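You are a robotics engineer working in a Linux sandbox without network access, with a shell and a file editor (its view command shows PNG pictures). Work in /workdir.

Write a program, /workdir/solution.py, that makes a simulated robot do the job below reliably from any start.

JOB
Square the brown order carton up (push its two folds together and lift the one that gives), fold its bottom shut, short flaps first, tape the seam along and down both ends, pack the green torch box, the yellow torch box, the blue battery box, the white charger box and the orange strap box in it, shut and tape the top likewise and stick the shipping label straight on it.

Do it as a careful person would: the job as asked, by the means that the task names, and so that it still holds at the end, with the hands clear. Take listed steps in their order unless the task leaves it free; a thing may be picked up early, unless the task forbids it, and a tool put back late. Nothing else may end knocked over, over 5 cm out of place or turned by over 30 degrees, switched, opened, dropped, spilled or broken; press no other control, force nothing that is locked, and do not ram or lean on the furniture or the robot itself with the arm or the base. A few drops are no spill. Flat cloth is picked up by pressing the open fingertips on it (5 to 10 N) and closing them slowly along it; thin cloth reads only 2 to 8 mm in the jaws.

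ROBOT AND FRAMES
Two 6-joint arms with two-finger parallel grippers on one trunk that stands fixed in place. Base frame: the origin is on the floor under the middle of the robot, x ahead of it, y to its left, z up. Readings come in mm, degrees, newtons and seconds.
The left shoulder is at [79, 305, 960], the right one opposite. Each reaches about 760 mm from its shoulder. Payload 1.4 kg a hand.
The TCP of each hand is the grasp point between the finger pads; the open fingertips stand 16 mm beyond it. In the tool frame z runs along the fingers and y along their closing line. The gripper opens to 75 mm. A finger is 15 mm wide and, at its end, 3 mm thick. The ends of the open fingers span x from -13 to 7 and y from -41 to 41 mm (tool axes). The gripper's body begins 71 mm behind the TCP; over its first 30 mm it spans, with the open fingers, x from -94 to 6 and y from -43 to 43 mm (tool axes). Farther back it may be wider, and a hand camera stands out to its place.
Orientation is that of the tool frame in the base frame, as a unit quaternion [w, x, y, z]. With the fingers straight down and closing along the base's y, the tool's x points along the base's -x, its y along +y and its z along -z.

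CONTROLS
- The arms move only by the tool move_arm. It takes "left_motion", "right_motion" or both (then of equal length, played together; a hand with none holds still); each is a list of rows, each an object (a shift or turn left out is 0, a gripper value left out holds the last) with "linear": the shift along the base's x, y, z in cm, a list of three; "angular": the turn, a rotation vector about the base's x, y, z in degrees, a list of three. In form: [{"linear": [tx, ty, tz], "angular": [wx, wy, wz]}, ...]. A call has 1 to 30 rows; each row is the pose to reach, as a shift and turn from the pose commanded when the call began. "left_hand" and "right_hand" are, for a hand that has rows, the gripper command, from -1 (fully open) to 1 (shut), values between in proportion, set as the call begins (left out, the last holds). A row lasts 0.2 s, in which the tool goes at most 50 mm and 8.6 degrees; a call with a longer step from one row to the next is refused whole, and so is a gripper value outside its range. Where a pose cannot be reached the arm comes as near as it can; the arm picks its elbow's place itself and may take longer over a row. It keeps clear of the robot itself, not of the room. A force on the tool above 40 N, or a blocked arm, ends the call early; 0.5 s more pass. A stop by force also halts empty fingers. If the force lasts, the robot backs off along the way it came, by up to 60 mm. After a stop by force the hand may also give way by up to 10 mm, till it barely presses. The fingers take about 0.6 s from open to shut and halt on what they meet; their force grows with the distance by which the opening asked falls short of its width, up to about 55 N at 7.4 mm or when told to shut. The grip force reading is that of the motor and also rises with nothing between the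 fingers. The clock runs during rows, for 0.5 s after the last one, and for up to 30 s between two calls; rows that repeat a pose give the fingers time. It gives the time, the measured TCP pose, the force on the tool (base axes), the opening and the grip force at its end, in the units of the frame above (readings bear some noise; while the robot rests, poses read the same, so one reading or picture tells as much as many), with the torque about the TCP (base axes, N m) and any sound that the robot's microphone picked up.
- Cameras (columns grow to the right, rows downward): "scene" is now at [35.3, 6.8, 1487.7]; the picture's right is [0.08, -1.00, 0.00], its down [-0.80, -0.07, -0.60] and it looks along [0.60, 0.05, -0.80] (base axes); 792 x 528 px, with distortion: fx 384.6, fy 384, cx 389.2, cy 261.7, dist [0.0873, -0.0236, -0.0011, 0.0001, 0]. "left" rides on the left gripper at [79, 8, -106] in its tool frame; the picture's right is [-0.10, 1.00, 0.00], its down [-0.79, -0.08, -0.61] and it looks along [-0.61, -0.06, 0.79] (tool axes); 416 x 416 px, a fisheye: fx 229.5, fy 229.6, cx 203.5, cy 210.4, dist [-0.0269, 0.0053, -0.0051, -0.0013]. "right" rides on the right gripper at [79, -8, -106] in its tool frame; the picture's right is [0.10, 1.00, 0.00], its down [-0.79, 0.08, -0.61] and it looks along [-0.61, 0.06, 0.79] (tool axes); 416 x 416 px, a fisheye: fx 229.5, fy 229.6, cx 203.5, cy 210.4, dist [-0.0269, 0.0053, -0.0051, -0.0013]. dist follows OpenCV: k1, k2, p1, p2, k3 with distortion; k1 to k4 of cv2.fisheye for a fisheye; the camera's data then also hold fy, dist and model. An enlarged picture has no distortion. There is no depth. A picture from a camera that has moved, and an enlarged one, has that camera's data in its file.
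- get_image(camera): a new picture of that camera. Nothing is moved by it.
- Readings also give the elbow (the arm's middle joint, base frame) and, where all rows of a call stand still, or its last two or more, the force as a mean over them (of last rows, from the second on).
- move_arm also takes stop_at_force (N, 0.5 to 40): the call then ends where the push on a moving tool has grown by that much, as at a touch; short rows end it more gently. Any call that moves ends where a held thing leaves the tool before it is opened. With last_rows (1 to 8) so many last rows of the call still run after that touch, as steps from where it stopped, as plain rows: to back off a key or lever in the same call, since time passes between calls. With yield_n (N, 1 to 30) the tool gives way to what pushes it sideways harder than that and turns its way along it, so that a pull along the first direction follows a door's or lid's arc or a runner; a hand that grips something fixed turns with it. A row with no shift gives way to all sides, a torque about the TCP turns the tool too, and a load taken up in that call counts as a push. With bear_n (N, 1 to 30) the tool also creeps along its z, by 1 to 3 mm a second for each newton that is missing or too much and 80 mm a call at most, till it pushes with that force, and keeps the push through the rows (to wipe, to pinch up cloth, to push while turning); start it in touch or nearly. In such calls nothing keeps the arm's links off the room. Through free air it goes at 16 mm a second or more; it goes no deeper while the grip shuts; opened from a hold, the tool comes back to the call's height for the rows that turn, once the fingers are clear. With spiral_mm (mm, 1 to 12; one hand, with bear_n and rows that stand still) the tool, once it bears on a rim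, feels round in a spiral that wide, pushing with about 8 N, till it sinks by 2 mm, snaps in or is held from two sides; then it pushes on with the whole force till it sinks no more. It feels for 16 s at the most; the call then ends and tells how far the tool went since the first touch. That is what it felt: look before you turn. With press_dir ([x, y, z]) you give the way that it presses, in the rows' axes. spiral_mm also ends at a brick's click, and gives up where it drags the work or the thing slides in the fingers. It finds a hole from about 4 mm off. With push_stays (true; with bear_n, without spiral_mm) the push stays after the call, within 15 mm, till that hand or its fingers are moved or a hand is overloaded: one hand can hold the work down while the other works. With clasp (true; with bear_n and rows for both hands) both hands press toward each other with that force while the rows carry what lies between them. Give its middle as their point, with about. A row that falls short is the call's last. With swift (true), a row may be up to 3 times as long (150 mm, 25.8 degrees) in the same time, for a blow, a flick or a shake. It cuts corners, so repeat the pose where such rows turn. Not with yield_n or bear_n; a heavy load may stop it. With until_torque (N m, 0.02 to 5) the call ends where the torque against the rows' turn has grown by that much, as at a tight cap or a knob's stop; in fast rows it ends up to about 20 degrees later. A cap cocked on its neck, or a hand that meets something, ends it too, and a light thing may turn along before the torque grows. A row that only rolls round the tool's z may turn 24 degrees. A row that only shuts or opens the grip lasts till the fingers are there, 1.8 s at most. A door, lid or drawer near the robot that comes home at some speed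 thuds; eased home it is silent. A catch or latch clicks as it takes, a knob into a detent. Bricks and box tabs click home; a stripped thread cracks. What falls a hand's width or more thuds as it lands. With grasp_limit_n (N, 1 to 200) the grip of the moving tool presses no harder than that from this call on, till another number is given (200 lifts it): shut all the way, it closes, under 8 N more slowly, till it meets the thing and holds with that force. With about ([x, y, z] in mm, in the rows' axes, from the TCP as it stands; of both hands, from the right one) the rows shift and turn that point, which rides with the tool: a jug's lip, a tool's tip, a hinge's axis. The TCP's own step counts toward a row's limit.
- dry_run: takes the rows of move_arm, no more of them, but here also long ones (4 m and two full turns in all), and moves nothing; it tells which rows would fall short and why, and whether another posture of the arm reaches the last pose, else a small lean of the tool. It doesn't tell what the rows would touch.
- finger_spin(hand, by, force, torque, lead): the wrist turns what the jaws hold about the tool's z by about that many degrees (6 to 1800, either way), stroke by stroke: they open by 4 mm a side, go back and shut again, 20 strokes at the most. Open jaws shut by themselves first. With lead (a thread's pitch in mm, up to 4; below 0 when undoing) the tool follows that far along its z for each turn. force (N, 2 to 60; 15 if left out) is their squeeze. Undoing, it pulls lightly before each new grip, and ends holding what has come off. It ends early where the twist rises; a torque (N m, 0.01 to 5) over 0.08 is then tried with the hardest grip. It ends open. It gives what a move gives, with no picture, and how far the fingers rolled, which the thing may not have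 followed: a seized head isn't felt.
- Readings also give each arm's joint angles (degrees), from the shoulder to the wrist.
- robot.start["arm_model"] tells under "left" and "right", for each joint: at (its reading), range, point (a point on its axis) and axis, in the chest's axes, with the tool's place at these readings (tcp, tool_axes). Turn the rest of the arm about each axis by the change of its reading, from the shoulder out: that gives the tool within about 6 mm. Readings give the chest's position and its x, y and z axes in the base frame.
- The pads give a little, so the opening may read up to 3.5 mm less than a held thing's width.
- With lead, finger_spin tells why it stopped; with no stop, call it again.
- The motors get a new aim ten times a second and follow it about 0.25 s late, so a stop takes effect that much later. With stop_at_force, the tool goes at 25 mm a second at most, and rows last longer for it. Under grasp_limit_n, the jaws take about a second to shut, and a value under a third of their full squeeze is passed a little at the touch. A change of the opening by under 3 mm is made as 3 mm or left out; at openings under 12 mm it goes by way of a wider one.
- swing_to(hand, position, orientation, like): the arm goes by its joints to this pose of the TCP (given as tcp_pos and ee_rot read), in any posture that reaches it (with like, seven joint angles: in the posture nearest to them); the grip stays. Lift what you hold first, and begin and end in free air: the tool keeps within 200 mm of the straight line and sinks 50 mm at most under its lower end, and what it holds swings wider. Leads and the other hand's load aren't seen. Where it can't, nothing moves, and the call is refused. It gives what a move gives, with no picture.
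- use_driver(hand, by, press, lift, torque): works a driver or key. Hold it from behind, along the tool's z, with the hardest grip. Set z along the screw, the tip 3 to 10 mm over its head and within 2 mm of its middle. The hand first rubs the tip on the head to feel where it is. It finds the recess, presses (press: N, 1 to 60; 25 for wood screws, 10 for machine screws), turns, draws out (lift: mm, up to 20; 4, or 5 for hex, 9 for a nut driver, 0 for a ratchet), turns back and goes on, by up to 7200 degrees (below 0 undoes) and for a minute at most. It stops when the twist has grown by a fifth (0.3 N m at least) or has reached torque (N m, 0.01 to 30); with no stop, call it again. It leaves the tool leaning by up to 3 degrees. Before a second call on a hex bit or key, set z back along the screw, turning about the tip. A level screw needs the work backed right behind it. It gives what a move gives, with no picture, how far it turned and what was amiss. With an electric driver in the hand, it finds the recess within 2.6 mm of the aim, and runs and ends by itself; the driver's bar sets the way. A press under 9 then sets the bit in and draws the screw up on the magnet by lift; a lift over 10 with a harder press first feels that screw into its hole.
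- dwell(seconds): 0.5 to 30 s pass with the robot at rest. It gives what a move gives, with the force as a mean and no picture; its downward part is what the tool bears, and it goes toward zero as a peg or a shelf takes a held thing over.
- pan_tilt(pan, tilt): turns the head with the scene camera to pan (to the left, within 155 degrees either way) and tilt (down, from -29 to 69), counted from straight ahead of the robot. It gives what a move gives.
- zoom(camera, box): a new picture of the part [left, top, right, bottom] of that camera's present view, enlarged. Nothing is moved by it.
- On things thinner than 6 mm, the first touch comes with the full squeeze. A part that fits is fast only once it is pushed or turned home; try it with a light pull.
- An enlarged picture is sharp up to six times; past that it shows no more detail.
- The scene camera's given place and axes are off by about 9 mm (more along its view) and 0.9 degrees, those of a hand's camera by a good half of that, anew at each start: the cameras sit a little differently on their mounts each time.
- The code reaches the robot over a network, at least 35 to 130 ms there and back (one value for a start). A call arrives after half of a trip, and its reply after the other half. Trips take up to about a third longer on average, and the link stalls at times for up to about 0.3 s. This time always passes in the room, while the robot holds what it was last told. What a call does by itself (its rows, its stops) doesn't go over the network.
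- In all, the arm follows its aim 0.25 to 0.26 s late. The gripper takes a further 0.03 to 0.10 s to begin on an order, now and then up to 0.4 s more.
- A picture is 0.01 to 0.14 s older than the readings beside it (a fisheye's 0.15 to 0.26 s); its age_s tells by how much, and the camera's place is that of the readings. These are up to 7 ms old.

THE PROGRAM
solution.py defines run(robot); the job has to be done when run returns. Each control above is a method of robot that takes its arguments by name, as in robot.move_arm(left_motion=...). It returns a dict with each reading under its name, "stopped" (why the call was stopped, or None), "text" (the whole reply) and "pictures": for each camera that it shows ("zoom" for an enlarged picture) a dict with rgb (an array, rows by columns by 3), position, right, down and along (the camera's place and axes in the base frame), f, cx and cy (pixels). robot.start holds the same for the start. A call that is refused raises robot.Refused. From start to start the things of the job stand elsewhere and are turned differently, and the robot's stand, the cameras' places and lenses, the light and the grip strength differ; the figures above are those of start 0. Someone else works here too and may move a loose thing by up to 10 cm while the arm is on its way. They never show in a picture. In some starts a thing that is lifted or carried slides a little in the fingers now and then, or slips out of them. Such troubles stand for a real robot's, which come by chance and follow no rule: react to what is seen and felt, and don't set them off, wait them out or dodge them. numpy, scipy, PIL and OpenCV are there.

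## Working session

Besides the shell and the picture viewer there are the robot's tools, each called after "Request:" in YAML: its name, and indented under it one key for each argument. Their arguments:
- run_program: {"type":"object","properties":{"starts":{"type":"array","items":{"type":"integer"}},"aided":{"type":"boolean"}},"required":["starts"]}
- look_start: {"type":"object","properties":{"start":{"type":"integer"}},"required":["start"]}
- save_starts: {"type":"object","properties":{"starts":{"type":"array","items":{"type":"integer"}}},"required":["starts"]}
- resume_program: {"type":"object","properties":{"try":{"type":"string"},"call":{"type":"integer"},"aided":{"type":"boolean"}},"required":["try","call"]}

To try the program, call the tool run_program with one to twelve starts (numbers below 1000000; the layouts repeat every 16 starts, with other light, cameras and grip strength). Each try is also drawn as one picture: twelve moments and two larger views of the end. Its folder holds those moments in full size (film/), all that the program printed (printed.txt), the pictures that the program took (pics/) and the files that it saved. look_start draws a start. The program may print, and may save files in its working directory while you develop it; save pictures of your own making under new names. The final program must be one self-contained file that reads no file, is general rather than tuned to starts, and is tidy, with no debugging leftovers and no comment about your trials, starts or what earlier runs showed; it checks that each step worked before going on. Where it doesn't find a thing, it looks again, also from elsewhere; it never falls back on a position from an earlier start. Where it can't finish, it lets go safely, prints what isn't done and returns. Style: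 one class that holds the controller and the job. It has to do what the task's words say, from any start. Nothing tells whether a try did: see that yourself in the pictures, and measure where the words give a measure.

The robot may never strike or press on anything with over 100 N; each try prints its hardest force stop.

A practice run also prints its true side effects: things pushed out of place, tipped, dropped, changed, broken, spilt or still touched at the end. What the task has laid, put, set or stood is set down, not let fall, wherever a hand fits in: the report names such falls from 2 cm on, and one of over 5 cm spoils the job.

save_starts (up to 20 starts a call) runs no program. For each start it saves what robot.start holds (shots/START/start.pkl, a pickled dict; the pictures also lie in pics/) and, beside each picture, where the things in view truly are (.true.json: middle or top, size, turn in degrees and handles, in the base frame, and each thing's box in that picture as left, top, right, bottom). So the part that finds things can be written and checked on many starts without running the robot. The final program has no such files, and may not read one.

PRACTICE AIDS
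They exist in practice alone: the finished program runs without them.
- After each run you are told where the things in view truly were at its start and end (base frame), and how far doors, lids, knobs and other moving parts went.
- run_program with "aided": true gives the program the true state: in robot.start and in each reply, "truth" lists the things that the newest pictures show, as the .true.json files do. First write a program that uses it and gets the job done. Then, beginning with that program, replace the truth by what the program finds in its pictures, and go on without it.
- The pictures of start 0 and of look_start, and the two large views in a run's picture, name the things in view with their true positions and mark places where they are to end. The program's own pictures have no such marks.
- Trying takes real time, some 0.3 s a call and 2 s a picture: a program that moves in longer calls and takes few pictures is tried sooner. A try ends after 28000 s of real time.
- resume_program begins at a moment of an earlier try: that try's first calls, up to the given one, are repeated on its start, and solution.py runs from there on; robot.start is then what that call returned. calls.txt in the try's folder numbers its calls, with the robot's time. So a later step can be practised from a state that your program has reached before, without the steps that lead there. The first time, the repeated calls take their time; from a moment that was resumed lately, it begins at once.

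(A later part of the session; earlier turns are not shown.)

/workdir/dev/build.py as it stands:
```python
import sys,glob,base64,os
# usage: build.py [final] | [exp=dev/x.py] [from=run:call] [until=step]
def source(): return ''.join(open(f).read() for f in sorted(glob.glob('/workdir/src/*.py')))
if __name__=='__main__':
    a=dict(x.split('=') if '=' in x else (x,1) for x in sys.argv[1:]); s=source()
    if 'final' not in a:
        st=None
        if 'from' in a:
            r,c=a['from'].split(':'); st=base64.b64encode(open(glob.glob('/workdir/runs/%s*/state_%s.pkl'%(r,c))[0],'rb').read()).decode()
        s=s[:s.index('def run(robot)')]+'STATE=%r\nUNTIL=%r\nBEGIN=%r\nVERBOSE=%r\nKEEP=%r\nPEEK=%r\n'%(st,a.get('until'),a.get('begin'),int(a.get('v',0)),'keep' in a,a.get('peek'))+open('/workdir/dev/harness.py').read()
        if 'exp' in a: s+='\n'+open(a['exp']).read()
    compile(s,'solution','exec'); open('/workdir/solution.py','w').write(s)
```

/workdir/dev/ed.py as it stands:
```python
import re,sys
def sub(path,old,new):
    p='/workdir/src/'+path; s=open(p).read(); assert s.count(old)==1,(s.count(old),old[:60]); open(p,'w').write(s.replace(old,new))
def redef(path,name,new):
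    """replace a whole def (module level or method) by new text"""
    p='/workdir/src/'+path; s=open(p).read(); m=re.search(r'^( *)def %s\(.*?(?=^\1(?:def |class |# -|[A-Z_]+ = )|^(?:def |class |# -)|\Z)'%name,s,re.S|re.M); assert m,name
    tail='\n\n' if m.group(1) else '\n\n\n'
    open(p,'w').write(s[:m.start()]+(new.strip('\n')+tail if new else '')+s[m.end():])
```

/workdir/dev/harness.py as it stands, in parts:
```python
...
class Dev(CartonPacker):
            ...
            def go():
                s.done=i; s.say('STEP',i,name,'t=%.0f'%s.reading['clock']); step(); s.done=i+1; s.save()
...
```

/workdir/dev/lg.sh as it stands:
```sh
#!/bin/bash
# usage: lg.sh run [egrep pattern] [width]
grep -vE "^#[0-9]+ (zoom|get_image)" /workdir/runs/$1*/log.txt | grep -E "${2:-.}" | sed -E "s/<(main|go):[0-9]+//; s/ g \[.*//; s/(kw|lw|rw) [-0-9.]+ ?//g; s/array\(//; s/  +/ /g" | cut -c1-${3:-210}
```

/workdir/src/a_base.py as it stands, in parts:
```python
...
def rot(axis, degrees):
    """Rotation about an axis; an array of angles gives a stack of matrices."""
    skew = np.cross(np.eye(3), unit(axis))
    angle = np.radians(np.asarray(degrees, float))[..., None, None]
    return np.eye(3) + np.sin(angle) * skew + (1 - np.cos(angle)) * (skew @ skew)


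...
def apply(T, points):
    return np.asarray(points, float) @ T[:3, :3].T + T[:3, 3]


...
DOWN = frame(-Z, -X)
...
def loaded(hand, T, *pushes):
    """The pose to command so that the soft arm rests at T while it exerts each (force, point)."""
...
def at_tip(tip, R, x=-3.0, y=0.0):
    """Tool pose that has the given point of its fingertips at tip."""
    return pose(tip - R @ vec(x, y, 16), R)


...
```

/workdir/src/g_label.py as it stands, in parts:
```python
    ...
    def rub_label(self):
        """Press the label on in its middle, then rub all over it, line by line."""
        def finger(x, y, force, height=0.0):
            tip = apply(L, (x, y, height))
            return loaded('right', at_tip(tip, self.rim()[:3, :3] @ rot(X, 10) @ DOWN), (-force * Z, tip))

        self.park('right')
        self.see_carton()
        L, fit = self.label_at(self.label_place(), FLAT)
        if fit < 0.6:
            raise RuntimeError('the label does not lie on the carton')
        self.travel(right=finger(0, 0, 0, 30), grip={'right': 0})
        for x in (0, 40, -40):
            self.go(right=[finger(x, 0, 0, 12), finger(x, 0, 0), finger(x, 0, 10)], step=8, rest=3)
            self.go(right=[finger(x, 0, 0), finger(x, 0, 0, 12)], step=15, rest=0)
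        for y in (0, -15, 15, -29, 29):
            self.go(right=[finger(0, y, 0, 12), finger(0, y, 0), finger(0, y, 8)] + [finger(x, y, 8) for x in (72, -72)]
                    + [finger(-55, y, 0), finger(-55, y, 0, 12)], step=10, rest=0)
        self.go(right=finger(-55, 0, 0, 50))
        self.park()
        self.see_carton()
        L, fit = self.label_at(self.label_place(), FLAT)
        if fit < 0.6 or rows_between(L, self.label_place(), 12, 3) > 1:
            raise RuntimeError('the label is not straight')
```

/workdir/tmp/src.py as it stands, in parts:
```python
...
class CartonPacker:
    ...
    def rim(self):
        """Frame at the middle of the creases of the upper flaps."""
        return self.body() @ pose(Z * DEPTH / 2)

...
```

```bash
cd /workdir; dev/lg.sh 100 "label|heard" 150 | tail -n +7 | head -50
```

```text
#438 grip:664<take_label:1640 r p [ 435.7 -416.6 836.9] lag [-1.3 0.8 -3.9] F [-1.2 0.1 -0.1] w 0.2 q [-37 28 145 -48 52 66]
#439 take_label:1641 r p [ 383.6 -421. 932.6] lag [ 0.2 -0.1 1.9] F [ 0.1 0.9 -0.6] w 0.2 q [-45 -2 147 -14 46 60]
#440 label_at [ 445.8 -418.3 863. ] 5.6 fit 0.81 ([428.0, -416.0, 901.0], -84.0, 40) ([442.5, 3.4, 790. ]), 1.0)
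#440 STEP 16 lay the label on the carton t=822
#442 travel:758<lay_label:1655 r p [399.3 -57.2 932. ] lag [-0.6 1. -1. ] F [-0.9 0. 0.2] w 0.2 q [ 13 29 106 18 25 29]
#444 lay_label:1660 r p [400.2 -57. 869.8] lag [-1.4 0.5 -1.8] F [-0.5 0. 0.1] w 0.2 q [ 13 37 110 6 25 30]
#445 label_at [403. -4.5 840. ] 90.7 fit 0.93 ([400.0, -4.0, 856.0], 0.0, 17) ([442., 3., 790.]), 0.9)
#446 lay_label:1660 r p [396.5 -51.9 868.3] lag [ 0.3 1.3 -0.3] F [0.1 0.2 0. ] w 0.2 q [ 14 37 110 5 25 30]
#447 label_at [398.9 0.2 840. ] 90.6 fit 0.93 ([396.0, 1.0, 855.0], 0.0, 16) ([442., 3., 790.]), 0.9)
#448 lay_label:1667 r p [398. -51.5 851.6] lag [-1.2 0.9 -3.6] F [-0.8 -0.6 0.6] w 0.2 q [ 14 40 111 1 25 31]
#449 grip:664<lay_label:1669 r p [398.2 -51.5 851.4] lag [-1.5 0.9 -3.5] F [ 1.1 -1.4 0.4] w 12.2 q [ 14 40 111 0 25 31]
#450 lay_label:1670 r p [ 397.9 -111.5 887.6] lag [0.4 1. 3.5] F [ 0.4 -0.2 0.1] w 12.2 q [ 5 36 105 30 23 10]
#450 STEP 17 rub the label down t=839
#453 label_at [399.7 0.8 840. ] 90.5 fit 0.93 ([398.0, 1.0, 840.0], 0.0, 0) ([442.5, 3.4, 790. ]), 1.0)
#454 travel:758<rub_label:1683 r p [397.2 -3.1 887.7] lag [-0.5 1. -2. ] F [-0.8 -1.2 0.2] w 0.0 q [35 45 63 66 82 34]
#455 rub_label:1685 r p [397.5 -4.3 854.9] lag [ -7.3 -13.4 -31. ] F [1.6 0.8 9.8] w 0.0 q [35 47 68 60 82 34]
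#456 rub_label:1686 r p [396.6 -2.4 865.5] lag [0.3 0.3 2.2] F [ 4.2 2.8 -0.4] w 0.0 q [35 46 66 62 81 34]
#457 rub_label:1685 r p [397.7 35.7 855.2] lag [ -7.7 -14.6 -34.7] F [ 0.8 -0.7 9.9] w 0.0 q [39 53 56 64 83 38]
#458 rub_label:1686 r p [396.1 35.3 863.9] lag [0.4 2.7 3.9] F [-5.2 -3.9 -1.2] w 0.0 q [39 53 55 66 82 38]
#459 rub_label:1685 r p [397.4 -44.1 854.7] lag [ -6.9 -12.1 -27.8] F [-0.4 0.4 9.1] w 0.0 q [31 41 77 56 82 30]
#460 rub_label:1686 r p [395.6 -43.7 862.9] lag [1.7 1.7 4.9] F [-0.3 0.1 0. ] w 0.0 q [31 41 76 58 81 30]
#462 rub_label:1688 r p [396.2 -58.4 864.6] lag [1.2 1.3 3.2] F [ 1.3 -0.6 -0.5] w 0.0 q [29 39 79 58 81 29]
#464 rub_label:1688 r p [411.4 -58.3 864. ] lag [1. 1.3 3.7] F [-0.8 -0.9 -1.9] w 0.0 q [28 43 73 60 81 28]
#466 rub_label:1688 r p [381.8 -58. 864.5] lag [0.7 0.7 3.2] F [-1.3 -0.7 -0.8] w 0.0 q [30 37 83 56 81 29]
#468 rub_label:1688 r p [425.6 -57. 866.8] lag [0.8 0.1 0.9] F [-1.9 -0.5 -0.2] w 0.0 q [27 46 67 63 81 27]
#470 rub_label:1688 r p [366.7 -57.6 865. ] lag [1.8 0.2 2.7] F [ 0.9 0. -1.2] w 0.0 q [31 34 88 54 81 30]
#471 rub_label:1690 r p [395.6 -56.7 907.4] lag [ 1.7 -0.5 -1.7] F [-1.6 -0.3 0. ] w 0.0 q [29 37 73 65 81 29]
#474 label_at [396.4 -13.1 840. ] 93.3 fit 0.95 ([395.0, -13.0, 840.0], 3.0, 0) ([439.7, -8.4, 790. ]), 4.0)
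```

```bash
cd /workdir; python3 - <<'E'
import sys; sys.path.insert(0,'dev')
from ed import *
sub('g_label.py','''        def finger(x, y, force, height=0.0):
            tip = apply(L, (x, y, height))
            return loaded('right', at_tip(tip, self.rim()[:3, :3] @ rot(X, 10) @ DOWN), (-force * Z, tip))
''','''        def finger(x, y, force, height=0.0, drag=0.0):
            tip = apply(L, (x, y, height))
            return loaded('right', at_tip(tip, self.rim()[:3, :3] @ rot(X, 10) @ DOWN), (drag * L[:3, 0] - force * Z, tip))
''')
sub('g_label.py','''            self.go(right=[finger(0, y, 0, 12), finger(0, y, 0), finger(0, y, 8)] + [finger(x, y, 8) for x in (72, -72)]
                    + [finger(-55, y, 0), finger(-55, y, 0, 12)], step=10, rest=0)
''','''            self.go(right=[finger(0, y, 0, 12), finger(0, y, 0), finger(0, y, 6)], step=10, rest=0)
            for side in (1, -1):
                self.go(right=finger(side * 58, y, 6, drag=side * 3.5), step=12)
            self.go(right=[finger(-58, y, 0), finger(-58, y, 0, 12)], step=15, rest=0)
''')
E
python3 dev/build.py
```

```text
(no output)
```

Request:
run_program:
  starts: [0,1,2,3]
  aided: true

```text
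start 0: the program ran to its end; ended at 435 s after 212 calls; force stops 0; side effects: od green is still touched; picture: runs/101_start0/film.png
truly, at the start (base frame, mm): green torch box middle [663.0, 458.0, 776.0], turned -79.0 degrees; brown order carton inside top [474.0, 135.0, 833.0], turned -100.0 degrees; yellow torch box middle [575.0, 441.0, 776.0], turned -79.0 degrees; blue battery box middle [486.0, 476.0, 759.0], turned -79.0 degrees; white charger box middle [506.0, 374.0, 765.0], turned -79.0 degrees; orange strap box middle [427.0, 412.0, 760.0], turned -79.0 degrees; shipping label middle [631.0, -421.0, 823.0], turned -92.0 degrees; brown order carton back bottom flap middle [393.0, -33.0, 752.0], turned to 0.0 degrees (shut 90.0, open 0.0); brown order carton back wall middle [485.0, -49.0, 752.0], turned to 178.0 degrees (shut 90.0, open 0.0); brown order carton front bottom flap middle [423.0, 144.0, 742.0], turned to 0.0 degrees (shut 90.0, open 0.0); order board middle [545.0, 435.0, 744.0], turned -79.0 degrees; brown order carton left bottom flap middle [433.0, 178.0, 749.0], turned to 0.0 degrees (shut 90.0, open 0.0); brown order carton left wall middle [522.0, 163.0, 749.0], turned to 2.0 degrees (shut 90.0, open 0.0); brown order carton back top flap middle [578.0, -65.0, 752.0], turned to 0.0 degrees (shut 90.0, open 0.0); brown order carton front top flap middle [608.0, 112.0, 742.0], turned to 0.0 degrees (shut 90.0, open 0.0); brown order carton left top flap middle [610.0, 148.0, 749.0], turned to 0.0 degrees (shut 90.0, open 0.0)
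truly, at the end (base frame, mm): brown order carton middle [459.0, 48.0, 875.0], turned -87.0 degrees; green torch box middle [625.0, 449.0, 824.0], turned -78.0 degrees; brown order carton inside top [401.0, 45.0, 793.0], turned -87.0 degrees; yellow torch box middle [531.0, 431.0, 776.0], turned -77.0 degrees; blue battery box middle [472.0, 474.0, 759.0], turned -77.0 degrees; white charger box middle [494.0, 377.0, 765.0], turned -77.0 degrees; orange strap box middle [427.0, 412.0, 760.0], turned -79.0 degrees; shipping label middle [631.0, -421.0, 823.0], turned -92.0 degrees; brown order carton right wall middle [386.0, -83.0, 829.0], turned to 90.0 degrees (shut 90.0, open 0.0); brown order carton right bottom flap middle [407.0, -36.0, 790.0], turned to 88.1 degrees (shut 90.0, open 0.0); brown order carton right top flap middle [342.0, -85.0, 907.0], turned to 0.8 degrees (shut 90.0, open 0.0); order board middle [545.0, 435.0, 744.0], turned -79.0 degrees; brown order carton back bottom flap middle [370.0, 43.0, 742.0], turned to 60.1 degrees (shut 90.0, open 0.0); brown order carton back wall middle [300.0, 40.0, 784.0], turned to 90.0 degrees (shut 90.0, open 0.0); brown order carton front bottom flap middle [466.0, 48.0, 791.0], turned to 52.3 degrees (shut 90.0, open 0.0); brown order carton back top flap middle [255.0, 37.0, 865.0], turned to 1.2 degrees (shut 90.0, open 0.0)
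truly, parts that move: brown order carton back bottom flap turns from 90 (shut) to 0 (open) degrees: 0 at the start, 0 to 90.3 on the way, 60.1 at the end; brown order carton back wall turns from 90 (shut) to 0 (open) degrees: 178 at the start, 45 to 178 on the way, 90 at the end; brown order carton front bottom flap turns from 90 (shut) to 0 (open) degrees: 0 at the start, 0 to 90.3 on the way, 52.3 at the end; brown order carton left bottom flap turns from 90 (shut) to 0 (open) degrees: 0 at the start, 0 to 90.4 on the way, 88.1 at the end; brown order carton left wall turns from 90 (shut) to 0 (open) degrees: 2 at the start, 2 to 135 on the way, 90 at the end; brown order carton back top flap turns from 90 (shut) to 0 (open) degrees: 0 at the start, 0 to 1.2 on the way, 1.2 at the end; brown order carton front top flap turns from 90 (shut) to 0 (open) degrees: 0 at the start, 0 to 1 on the way, 0.1 at the end; brown order carton left top flap turns from 90 (shut) to 0 (open) degrees: 0 at the start, 0 to 1.5 on the way, 1.3 at the end
#210 FAILED RuntimeError('the carton is not to be seen') locate:856<see_carton:890<wrapped:1811<pack_box:1586<pack:1610<go:1802
#210 END step 9 t=428 cpu=52

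start 1: the program ran to its end; ended at 406 s after 204 calls; force stops 0; side effects: od green is still touched; picture: runs/101_start1/film.png
truly, at the start (base frame, mm): brown order carton middle [391.0, 179.0, 742.0], turned -83.0 degrees; green torch box middle [487.0, 437.0, 776.0], turned 117.0 degrees; brown order carton inside top [349.0, 174.0, 833.0], turned -83.0 degrees; yellow torch box middle [567.0, 478.0, 776.0], turned 117.0 degrees; blue battery box middle [662.0, 467.0, 759.0], turned 117.0 degrees; white charger box middle [616.0, 560.0, 765.0], turned 117.0 degrees; orange strap box middle [702.0, 545.0, 760.0], turned 117.0 degrees; shipping label middle [542.0, -360.0, 823.0], turned -85.0 degrees; brown order carton back bottom flap middle [321.0, -11.0, 752.0], turned to 0.0 degrees (shut 90.0, open 0.0); brown order carton front bottom flap middle [298.0, 167.0, 742.0], turned to 0.0 degrees (shut 90.0, open 0.0); brown order carton back wall middle [414.0, 1.0, 752.0], turned to 178.0 degrees (shut 90.0, open 0.0); brown order carton left bottom flap middle [297.0, 202.0, 749.0], turned to 0.0 degrees (shut 90.0, open 0.0); brown order carton left wall middle [386.0, 214.0, 749.0], turned to 2.0 degrees (shut 90.0, open 0.0); brown order carton back top flap middle [507.0, 13.0, 752.0], turned to 0.0 degrees (shut 90.0, open 0.0); brown order carton left top flap middle [476.0, 226.0, 749.0], turned to 0.0 degrees (shut 90.0, open 0.0); brown order carton front top flap middle [484.0, 191.0, 742.0], turned to 0.0 degrees (shut 90.0, open 0.0)
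truly, at the end (base frame, mm): brown order carton middle [466.0, 71.0, 872.0], turned -86.0 degrees; green torch box middle [483.0, 454.0, 836.0], turned 124.0 degrees; brown order carton inside top [406.0, 66.0, 791.0], turned -86.0 degrees; yellow torch box middle [567.0, 478.0, 776.0], turned 116.0 degrees; blue battery box middle [662.0, 467.0, 759.0], turned 116.0 degrees; orange strap box middle [702.0, 545.0, 760.0], turned 116.0 degrees; shipping label middle [542.0, -360.0, 823.0], turned -85.0 degrees; brown order carton right wall middle [395.0, -61.0, 828.0], turned to 90.2 degrees (shut 90.0, open 0.0); brown order carton right bottom flap middle [414.0, -14.0, 788.0], turned to 88.0 degrees (shut 90.0, open 0.0); brown order carton right top flap middle [352.0, -65.0, 907.0], turned to 0.0 degrees (shut 90.0, open 0.0); order board middle [594.0, 491.0, 744.0], turned 116.0 degrees; packing tools board middle [471.0, -296.0, 744.0], turned -85.0 degrees; brown order carton back bottom flap middle [373.0, 65.0, 742.0], turned to 61.6 degrees (shut 90.0, open 0.0); brown order carton back wall middle [305.0, 60.0, 784.0], turned to 89.8 degrees (shut 90.0, open 0.0); brown order carton front bottom flap middle [471.0, 71.0, 787.0], turned to 52.2 degrees (shut 90.0, open 0.0); brown order carton back top flap middle [261.0, 56.0, 867.0], turned to 1.1 degrees (shut 90.0, open 0.0)
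truly, parts that move: brown order carton back bottom flap turns from 90 (shut) to 0 (open) degrees: 0 at the start, 0 to 90.3 on the way, 61.6 at the end; brown order carton front bottom flap turns from 90 (shut) to 0 (open) degrees: 0 at the start, 0 to 90.3 on the way, 52.2 at the end; brown order carton back wall turns from 90 (shut) to 0 (open) degrees: 178 at the start, 45.1 to 178 on the way, 89.8 at the end; brown order carton left bottom flap turns from 90 (shut) to 0 (open) degrees: 0 at the start, 0 to 90 on the way, 88.3 at the end; brown order carton left wall turns from 90 (shut) to 0 (open) degrees: 2 at the start, 2 to 134.9 on the way, 90.2 at the end; brown order carton back top flap turns from 90 (shut) to 0 (open) degrees: 0 at the start, 0 to 1.1 on the way, 1.1 at the end; brown order carton left top flap turns from 90 (shut) to 0 (open) degrees: 0 at the start, 0 to 1.3 on the way, 1.2 at the end; brown order carton front top flap turns from 90 (shut) to 0 (open) degrees: 0 at the start, 0 to 1 on the way, 0.2 at the end
#29 see_box blue [528.6 889.7 759. ] err [-133.4  422.7    0. ] 13.6
#31 see_box white [605.5 553.1 765. ] err [-10.5  -6.9   0. ] -0.7
#180 see_box green [495.8 441.2 776. ] err [  9.8 -16.8   0. ] 2.2
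#202 FAILED RuntimeError('the carton is not to be seen') locate:856<see_carton:890<wrapped:1811<pack_box:1586<pack:1610<go:1802
#202 END step 9 t=402 cpu=46

start 2: the program ran to its end; ended at 50 s after 45 calls; force stops 0; side effects: od gun is still touched; picture: runs/101_start2/film.png
truly, at the start (base frame, mm): green torch box middle [382.0, 493.0, 776.0], turned 100.0 degrees; brown order carton inside top [408.0, 226.0, 833.0], turned -80.0 degrees; yellow torch box middle [471.0, 509.0, 776.0], turned 100.0 degrees; blue battery box middle [559.0, 472.0, 759.0], turned 100.0 degrees; white charger box middle [540.0, 575.0, 765.0], turned 100.0 degrees; orange strap box middle [618.0, 536.0, 760.0], turned 100.0 degrees; shipping label middle [568.0, -322.0, 823.0], turned -95.0 degrees; brown order carton back bottom flap middle [388.0, 40.0, 752.0], turned to 0.0 degrees (shut 90.0, open 0.0); brown order carton front bottom flap middle [357.0, 217.0, 742.0], turned to 0.0 degrees (shut 90.0, open 0.0); brown order carton back wall middle [480.0, 56.0, 752.0], turned to 178.0 degrees (shut 90.0, open 0.0); brown order carton left bottom flap middle [355.0, 252.0, 749.0], turned to 0.0 degrees (shut 90.0, open 0.0); brown order carton left wall middle [443.0, 268.0, 749.0], turned to 2.0 degrees (shut 90.0, open 0.0); brown order carton back top flap middle [573.0, 72.0, 752.0], turned to 0.0 degrees (shut 90.0, open 0.0); red tape gun middle [515.0, -161.0, 777.0], turned -5.0 degrees; brown order carton front top flap middle [542.0, 249.0, 742.0], turned to 0.0 degrees (shut 90.0, open 0.0); order board middle [500.0, 515.0, 744.0], turned 100.0 degrees
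truly, at the end (base frame, mm): green torch box middle [382.0, 493.0, 776.0], turned 100.0 degrees; brown order carton inside top [408.0, 226.0, 833.0], turned -80.0 degrees; yellow torch box middle [471.0, 509.0, 776.0], turned 100.0 degrees; blue battery box middle [559.0, 472.0, 759.0], turned 100.0 degrees; white charger box middle [540.0, 575.0, 765.0], turned 100.0 degrees; orange strap box middle [618.0, 536.0, 760.0], turned 100.0 degrees; shipping label middle [568.0, -322.0, 823.0], turned -95.0 degrees; red tape gun middle [515.0, -164.0, 842.0], turned -2.0 degrees; packing tools board middle [509.0, -247.0, 744.0], turned -95.0 degrees; label feeder middle [594.0, -324.0, 785.0], turned -95.0 degrees; brown order carton right bottom flap middle [398.0, 6.0, 745.0], turned to -0.0 degrees (shut 90.0, open 0.0); brown order carton right wall middle [486.0, 21.0, 745.0], turned to 2.0 degrees (shut 90.0, open 0.0); brown order carton back bottom flap middle [388.0, 40.0, 752.0], turned to 0.0 degrees (shut 90.0, open 0.0); brown order carton back wall middle [480.0, 56.0, 752.0], turned to 178.0 degrees (shut 90.0, open 0.0); brown order carton right top flap middle [575.0, 37.0, 745.0], turned to -0.0 degrees (shut 90.0, open 0.0); brown order carton back top flap middle [573.0, 72.0, 752.0], turned to 0.0 degrees (shut 90.0, open 0.0)
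truly, parts that move: brown order carton back bottom flap turns from 90 (shut) to 0 (open) degrees: 0 at the start, 0 to 0 on the way, 0 at the end; brown order carton front bottom flap turns from 90 (shut) to 0 (open) degrees: 0 at the start, 0 to 0 on the way, 0 at the end; brown order carton back wall turns from 90 (shut) to 0 (open) degrees: 178 at the start, 178 to 178 on the way, 178 at the end; brown order carton left bottom flap turns from 90 (shut) to 0 (open) degrees: 0 at the start, 0 to 0 on the way, 0 at the end; brown order carton left wall turns from 90 (shut) to 0 (open) degrees: 2 at the start, 2 to 2 on the way, 2 at the end; brown order carton back top flap turns from 90 (shut) to 0 (open) degrees: 0 at the start, 0 to 0 on the way, 0 at the end; brown order carton front top flap turns from 90 (shut) to 0 (open) degrees: 0 at the start, 0 to 0 on the way, 0 at the end; brown order carton left top flap turns from 90 (shut) to 0 (open) degrees: 0 at the start, 0 to 0 on the way, 0 at the end
#43 FAILED RuntimeError('the right arm does not reach that far') travel:752<lay_gun:1314<lay_gun_ready:1337<go:1802<work:1721<main:1815
#43 END step 1 t=47 cpu=15

start 3: the program ran to its end; ended at 403 s after 200 calls; force stops 0; side effects: od green is still touched; picture: runs/101_start3/film.png
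truly, at the start (base frame, mm): green torch box middle [641.0, 411.0, 776.0], turned -104.0 degrees; brown order carton inside top [487.0, 130.0, 833.0], turned -90.0 degrees; yellow torch box middle [554.0, 433.0, 776.0], turned -104.0 degrees; blue battery box middle [489.0, 503.0, 759.0], turned -104.0 degrees; white charger box middle [464.0, 402.0, 765.0], turned -104.0 degrees; orange strap box middle [409.0, 469.0, 760.0], turned -104.0 degrees; shipping label middle [625.0, -410.0, 823.0], turned -90.0 degrees; brown order carton back bottom flap middle [436.0, -50.0, 752.0], turned to 0.0 degrees (shut 90.0, open 0.0); brown order carton right bottom flap middle [440.0, -85.0, 745.0], turned to -0.0 degrees (shut 90.0, open 0.0); brown order carton front bottom flap middle [436.0, 130.0, 742.0], turned to 0.0 degrees (shut 90.0, open 0.0); brown order carton left bottom flap middle [440.0, 165.0, 749.0], turned to 0.0 degrees (shut 90.0, open 0.0); brown order carton back wall middle [529.0, -50.0, 752.0], turned to 178.0 degrees (shut 90.0, open 0.0); brown order carton left wall middle [529.0, 165.0, 749.0], turned to 2.0 degrees (shut 90.0, open 0.0); brown order carton back top flap middle [623.0, -50.0, 752.0], turned to 0.0 degrees (shut 90.0, open 0.0); order board middle [525.0, 440.0, 744.0], turned -104.0 degrees; brown order carton left top flap middle [619.0, 165.0, 749.0], turned to 0.0 degrees (shut 90.0, open 0.0)
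truly, at the end (base frame, mm): brown order carton middle [468.0, 68.0, 871.0], turned -88.0 degrees; green torch box middle [623.0, 409.0, 831.0], turned -104.0 degrees; brown order carton inside top [407.0, 66.0, 791.0], turned -88.0 degrees; yellow torch box middle [558.0, 448.0, 776.0], turned -105.0 degrees; blue battery box middle [489.0, 503.0, 759.0], turned -104.0 degrees; white charger box middle [464.0, 402.0, 765.0], turned -104.0 degrees; orange strap box middle [409.0, 470.0, 760.0], turned -104.0 degrees; shipping label middle [625.0, -410.0, 823.0], turned -90.0 degrees; brown order carton right wall middle [392.0, -61.0, 828.0], turned to 90.1 degrees (shut 90.0, open 0.0); brown order carton right bottom flap middle [412.0, -15.0, 788.0], turned to 88.1 degrees (shut 90.0, open 0.0); brown order carton right top flap middle [350.0, -62.0, 907.0], turned to 1.0 degrees (shut 90.0, open 0.0); order board middle [525.0, 440.0, 744.0], turned -104.0 degrees; brown order carton back bottom flap middle [375.0, 65.0, 742.0], turned to 61.7 degrees (shut 90.0, open 0.0); brown order carton back wall middle [306.0, 62.0, 784.0], turned to 89.9 degrees (shut 90.0, open 0.0); brown order carton front bottom flap middle [473.0, 68.0, 787.0], turned to 51.6 degrees (shut 90.0, open 0.0); brown order carton back top flap middle [263.0, 61.0, 867.0], turned to 1.2 degrees (shut 90.0, open 0.0)
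truly, parts that move: brown order carton back bottom flap turns from 90 (shut) to 0 (open) degrees: 0 at the start, -0.2 to 90.3 on the way, 61.7 at the end; brown order carton right bottom flap turns from 90 (shut) to 0 (open) degrees: -0 at the start, -0 to 99.3 on the way, 88.1 at the end; brown order carton front bottom flap turns from 90 (shut) to 0 (open) degrees: 0 at the start, -1.4 to 90.3 on the way, 51.6 at the end; brown order carton left bottom flap turns from 90 (shut) to 0 (open) degrees: 0 at the start, 0 to 90 on the way, 88.3 at the end; brown order carton back wall turns from 90 (shut) to 0 (open) degrees: 178 at the start, 45.9 to 178 on the way, 89.9 at the end; brown order carton left wall turns from 90 (shut) to 0 (open) degrees: 2 at the start, 2 to 134.1 on the way, 90.1 at the end; brown order carton back top flap turns from 90 (shut) to 0 (open) degrees: 0 at the start, 0 to 1.2 on the way, 1.2 at the end; brown order carton left top flap turns from 90 (shut) to 0 (open) degrees: 0 at the start, 0 to 2.5 on the way, 0.7 at the end
#198 FAILED RuntimeError('the carton is not to be seen') locate:856<see_carton:890<wrapped:1811<pack_box:1586<pack:1610<go:1802
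#198 END step 9 t=397 cpu=51
```

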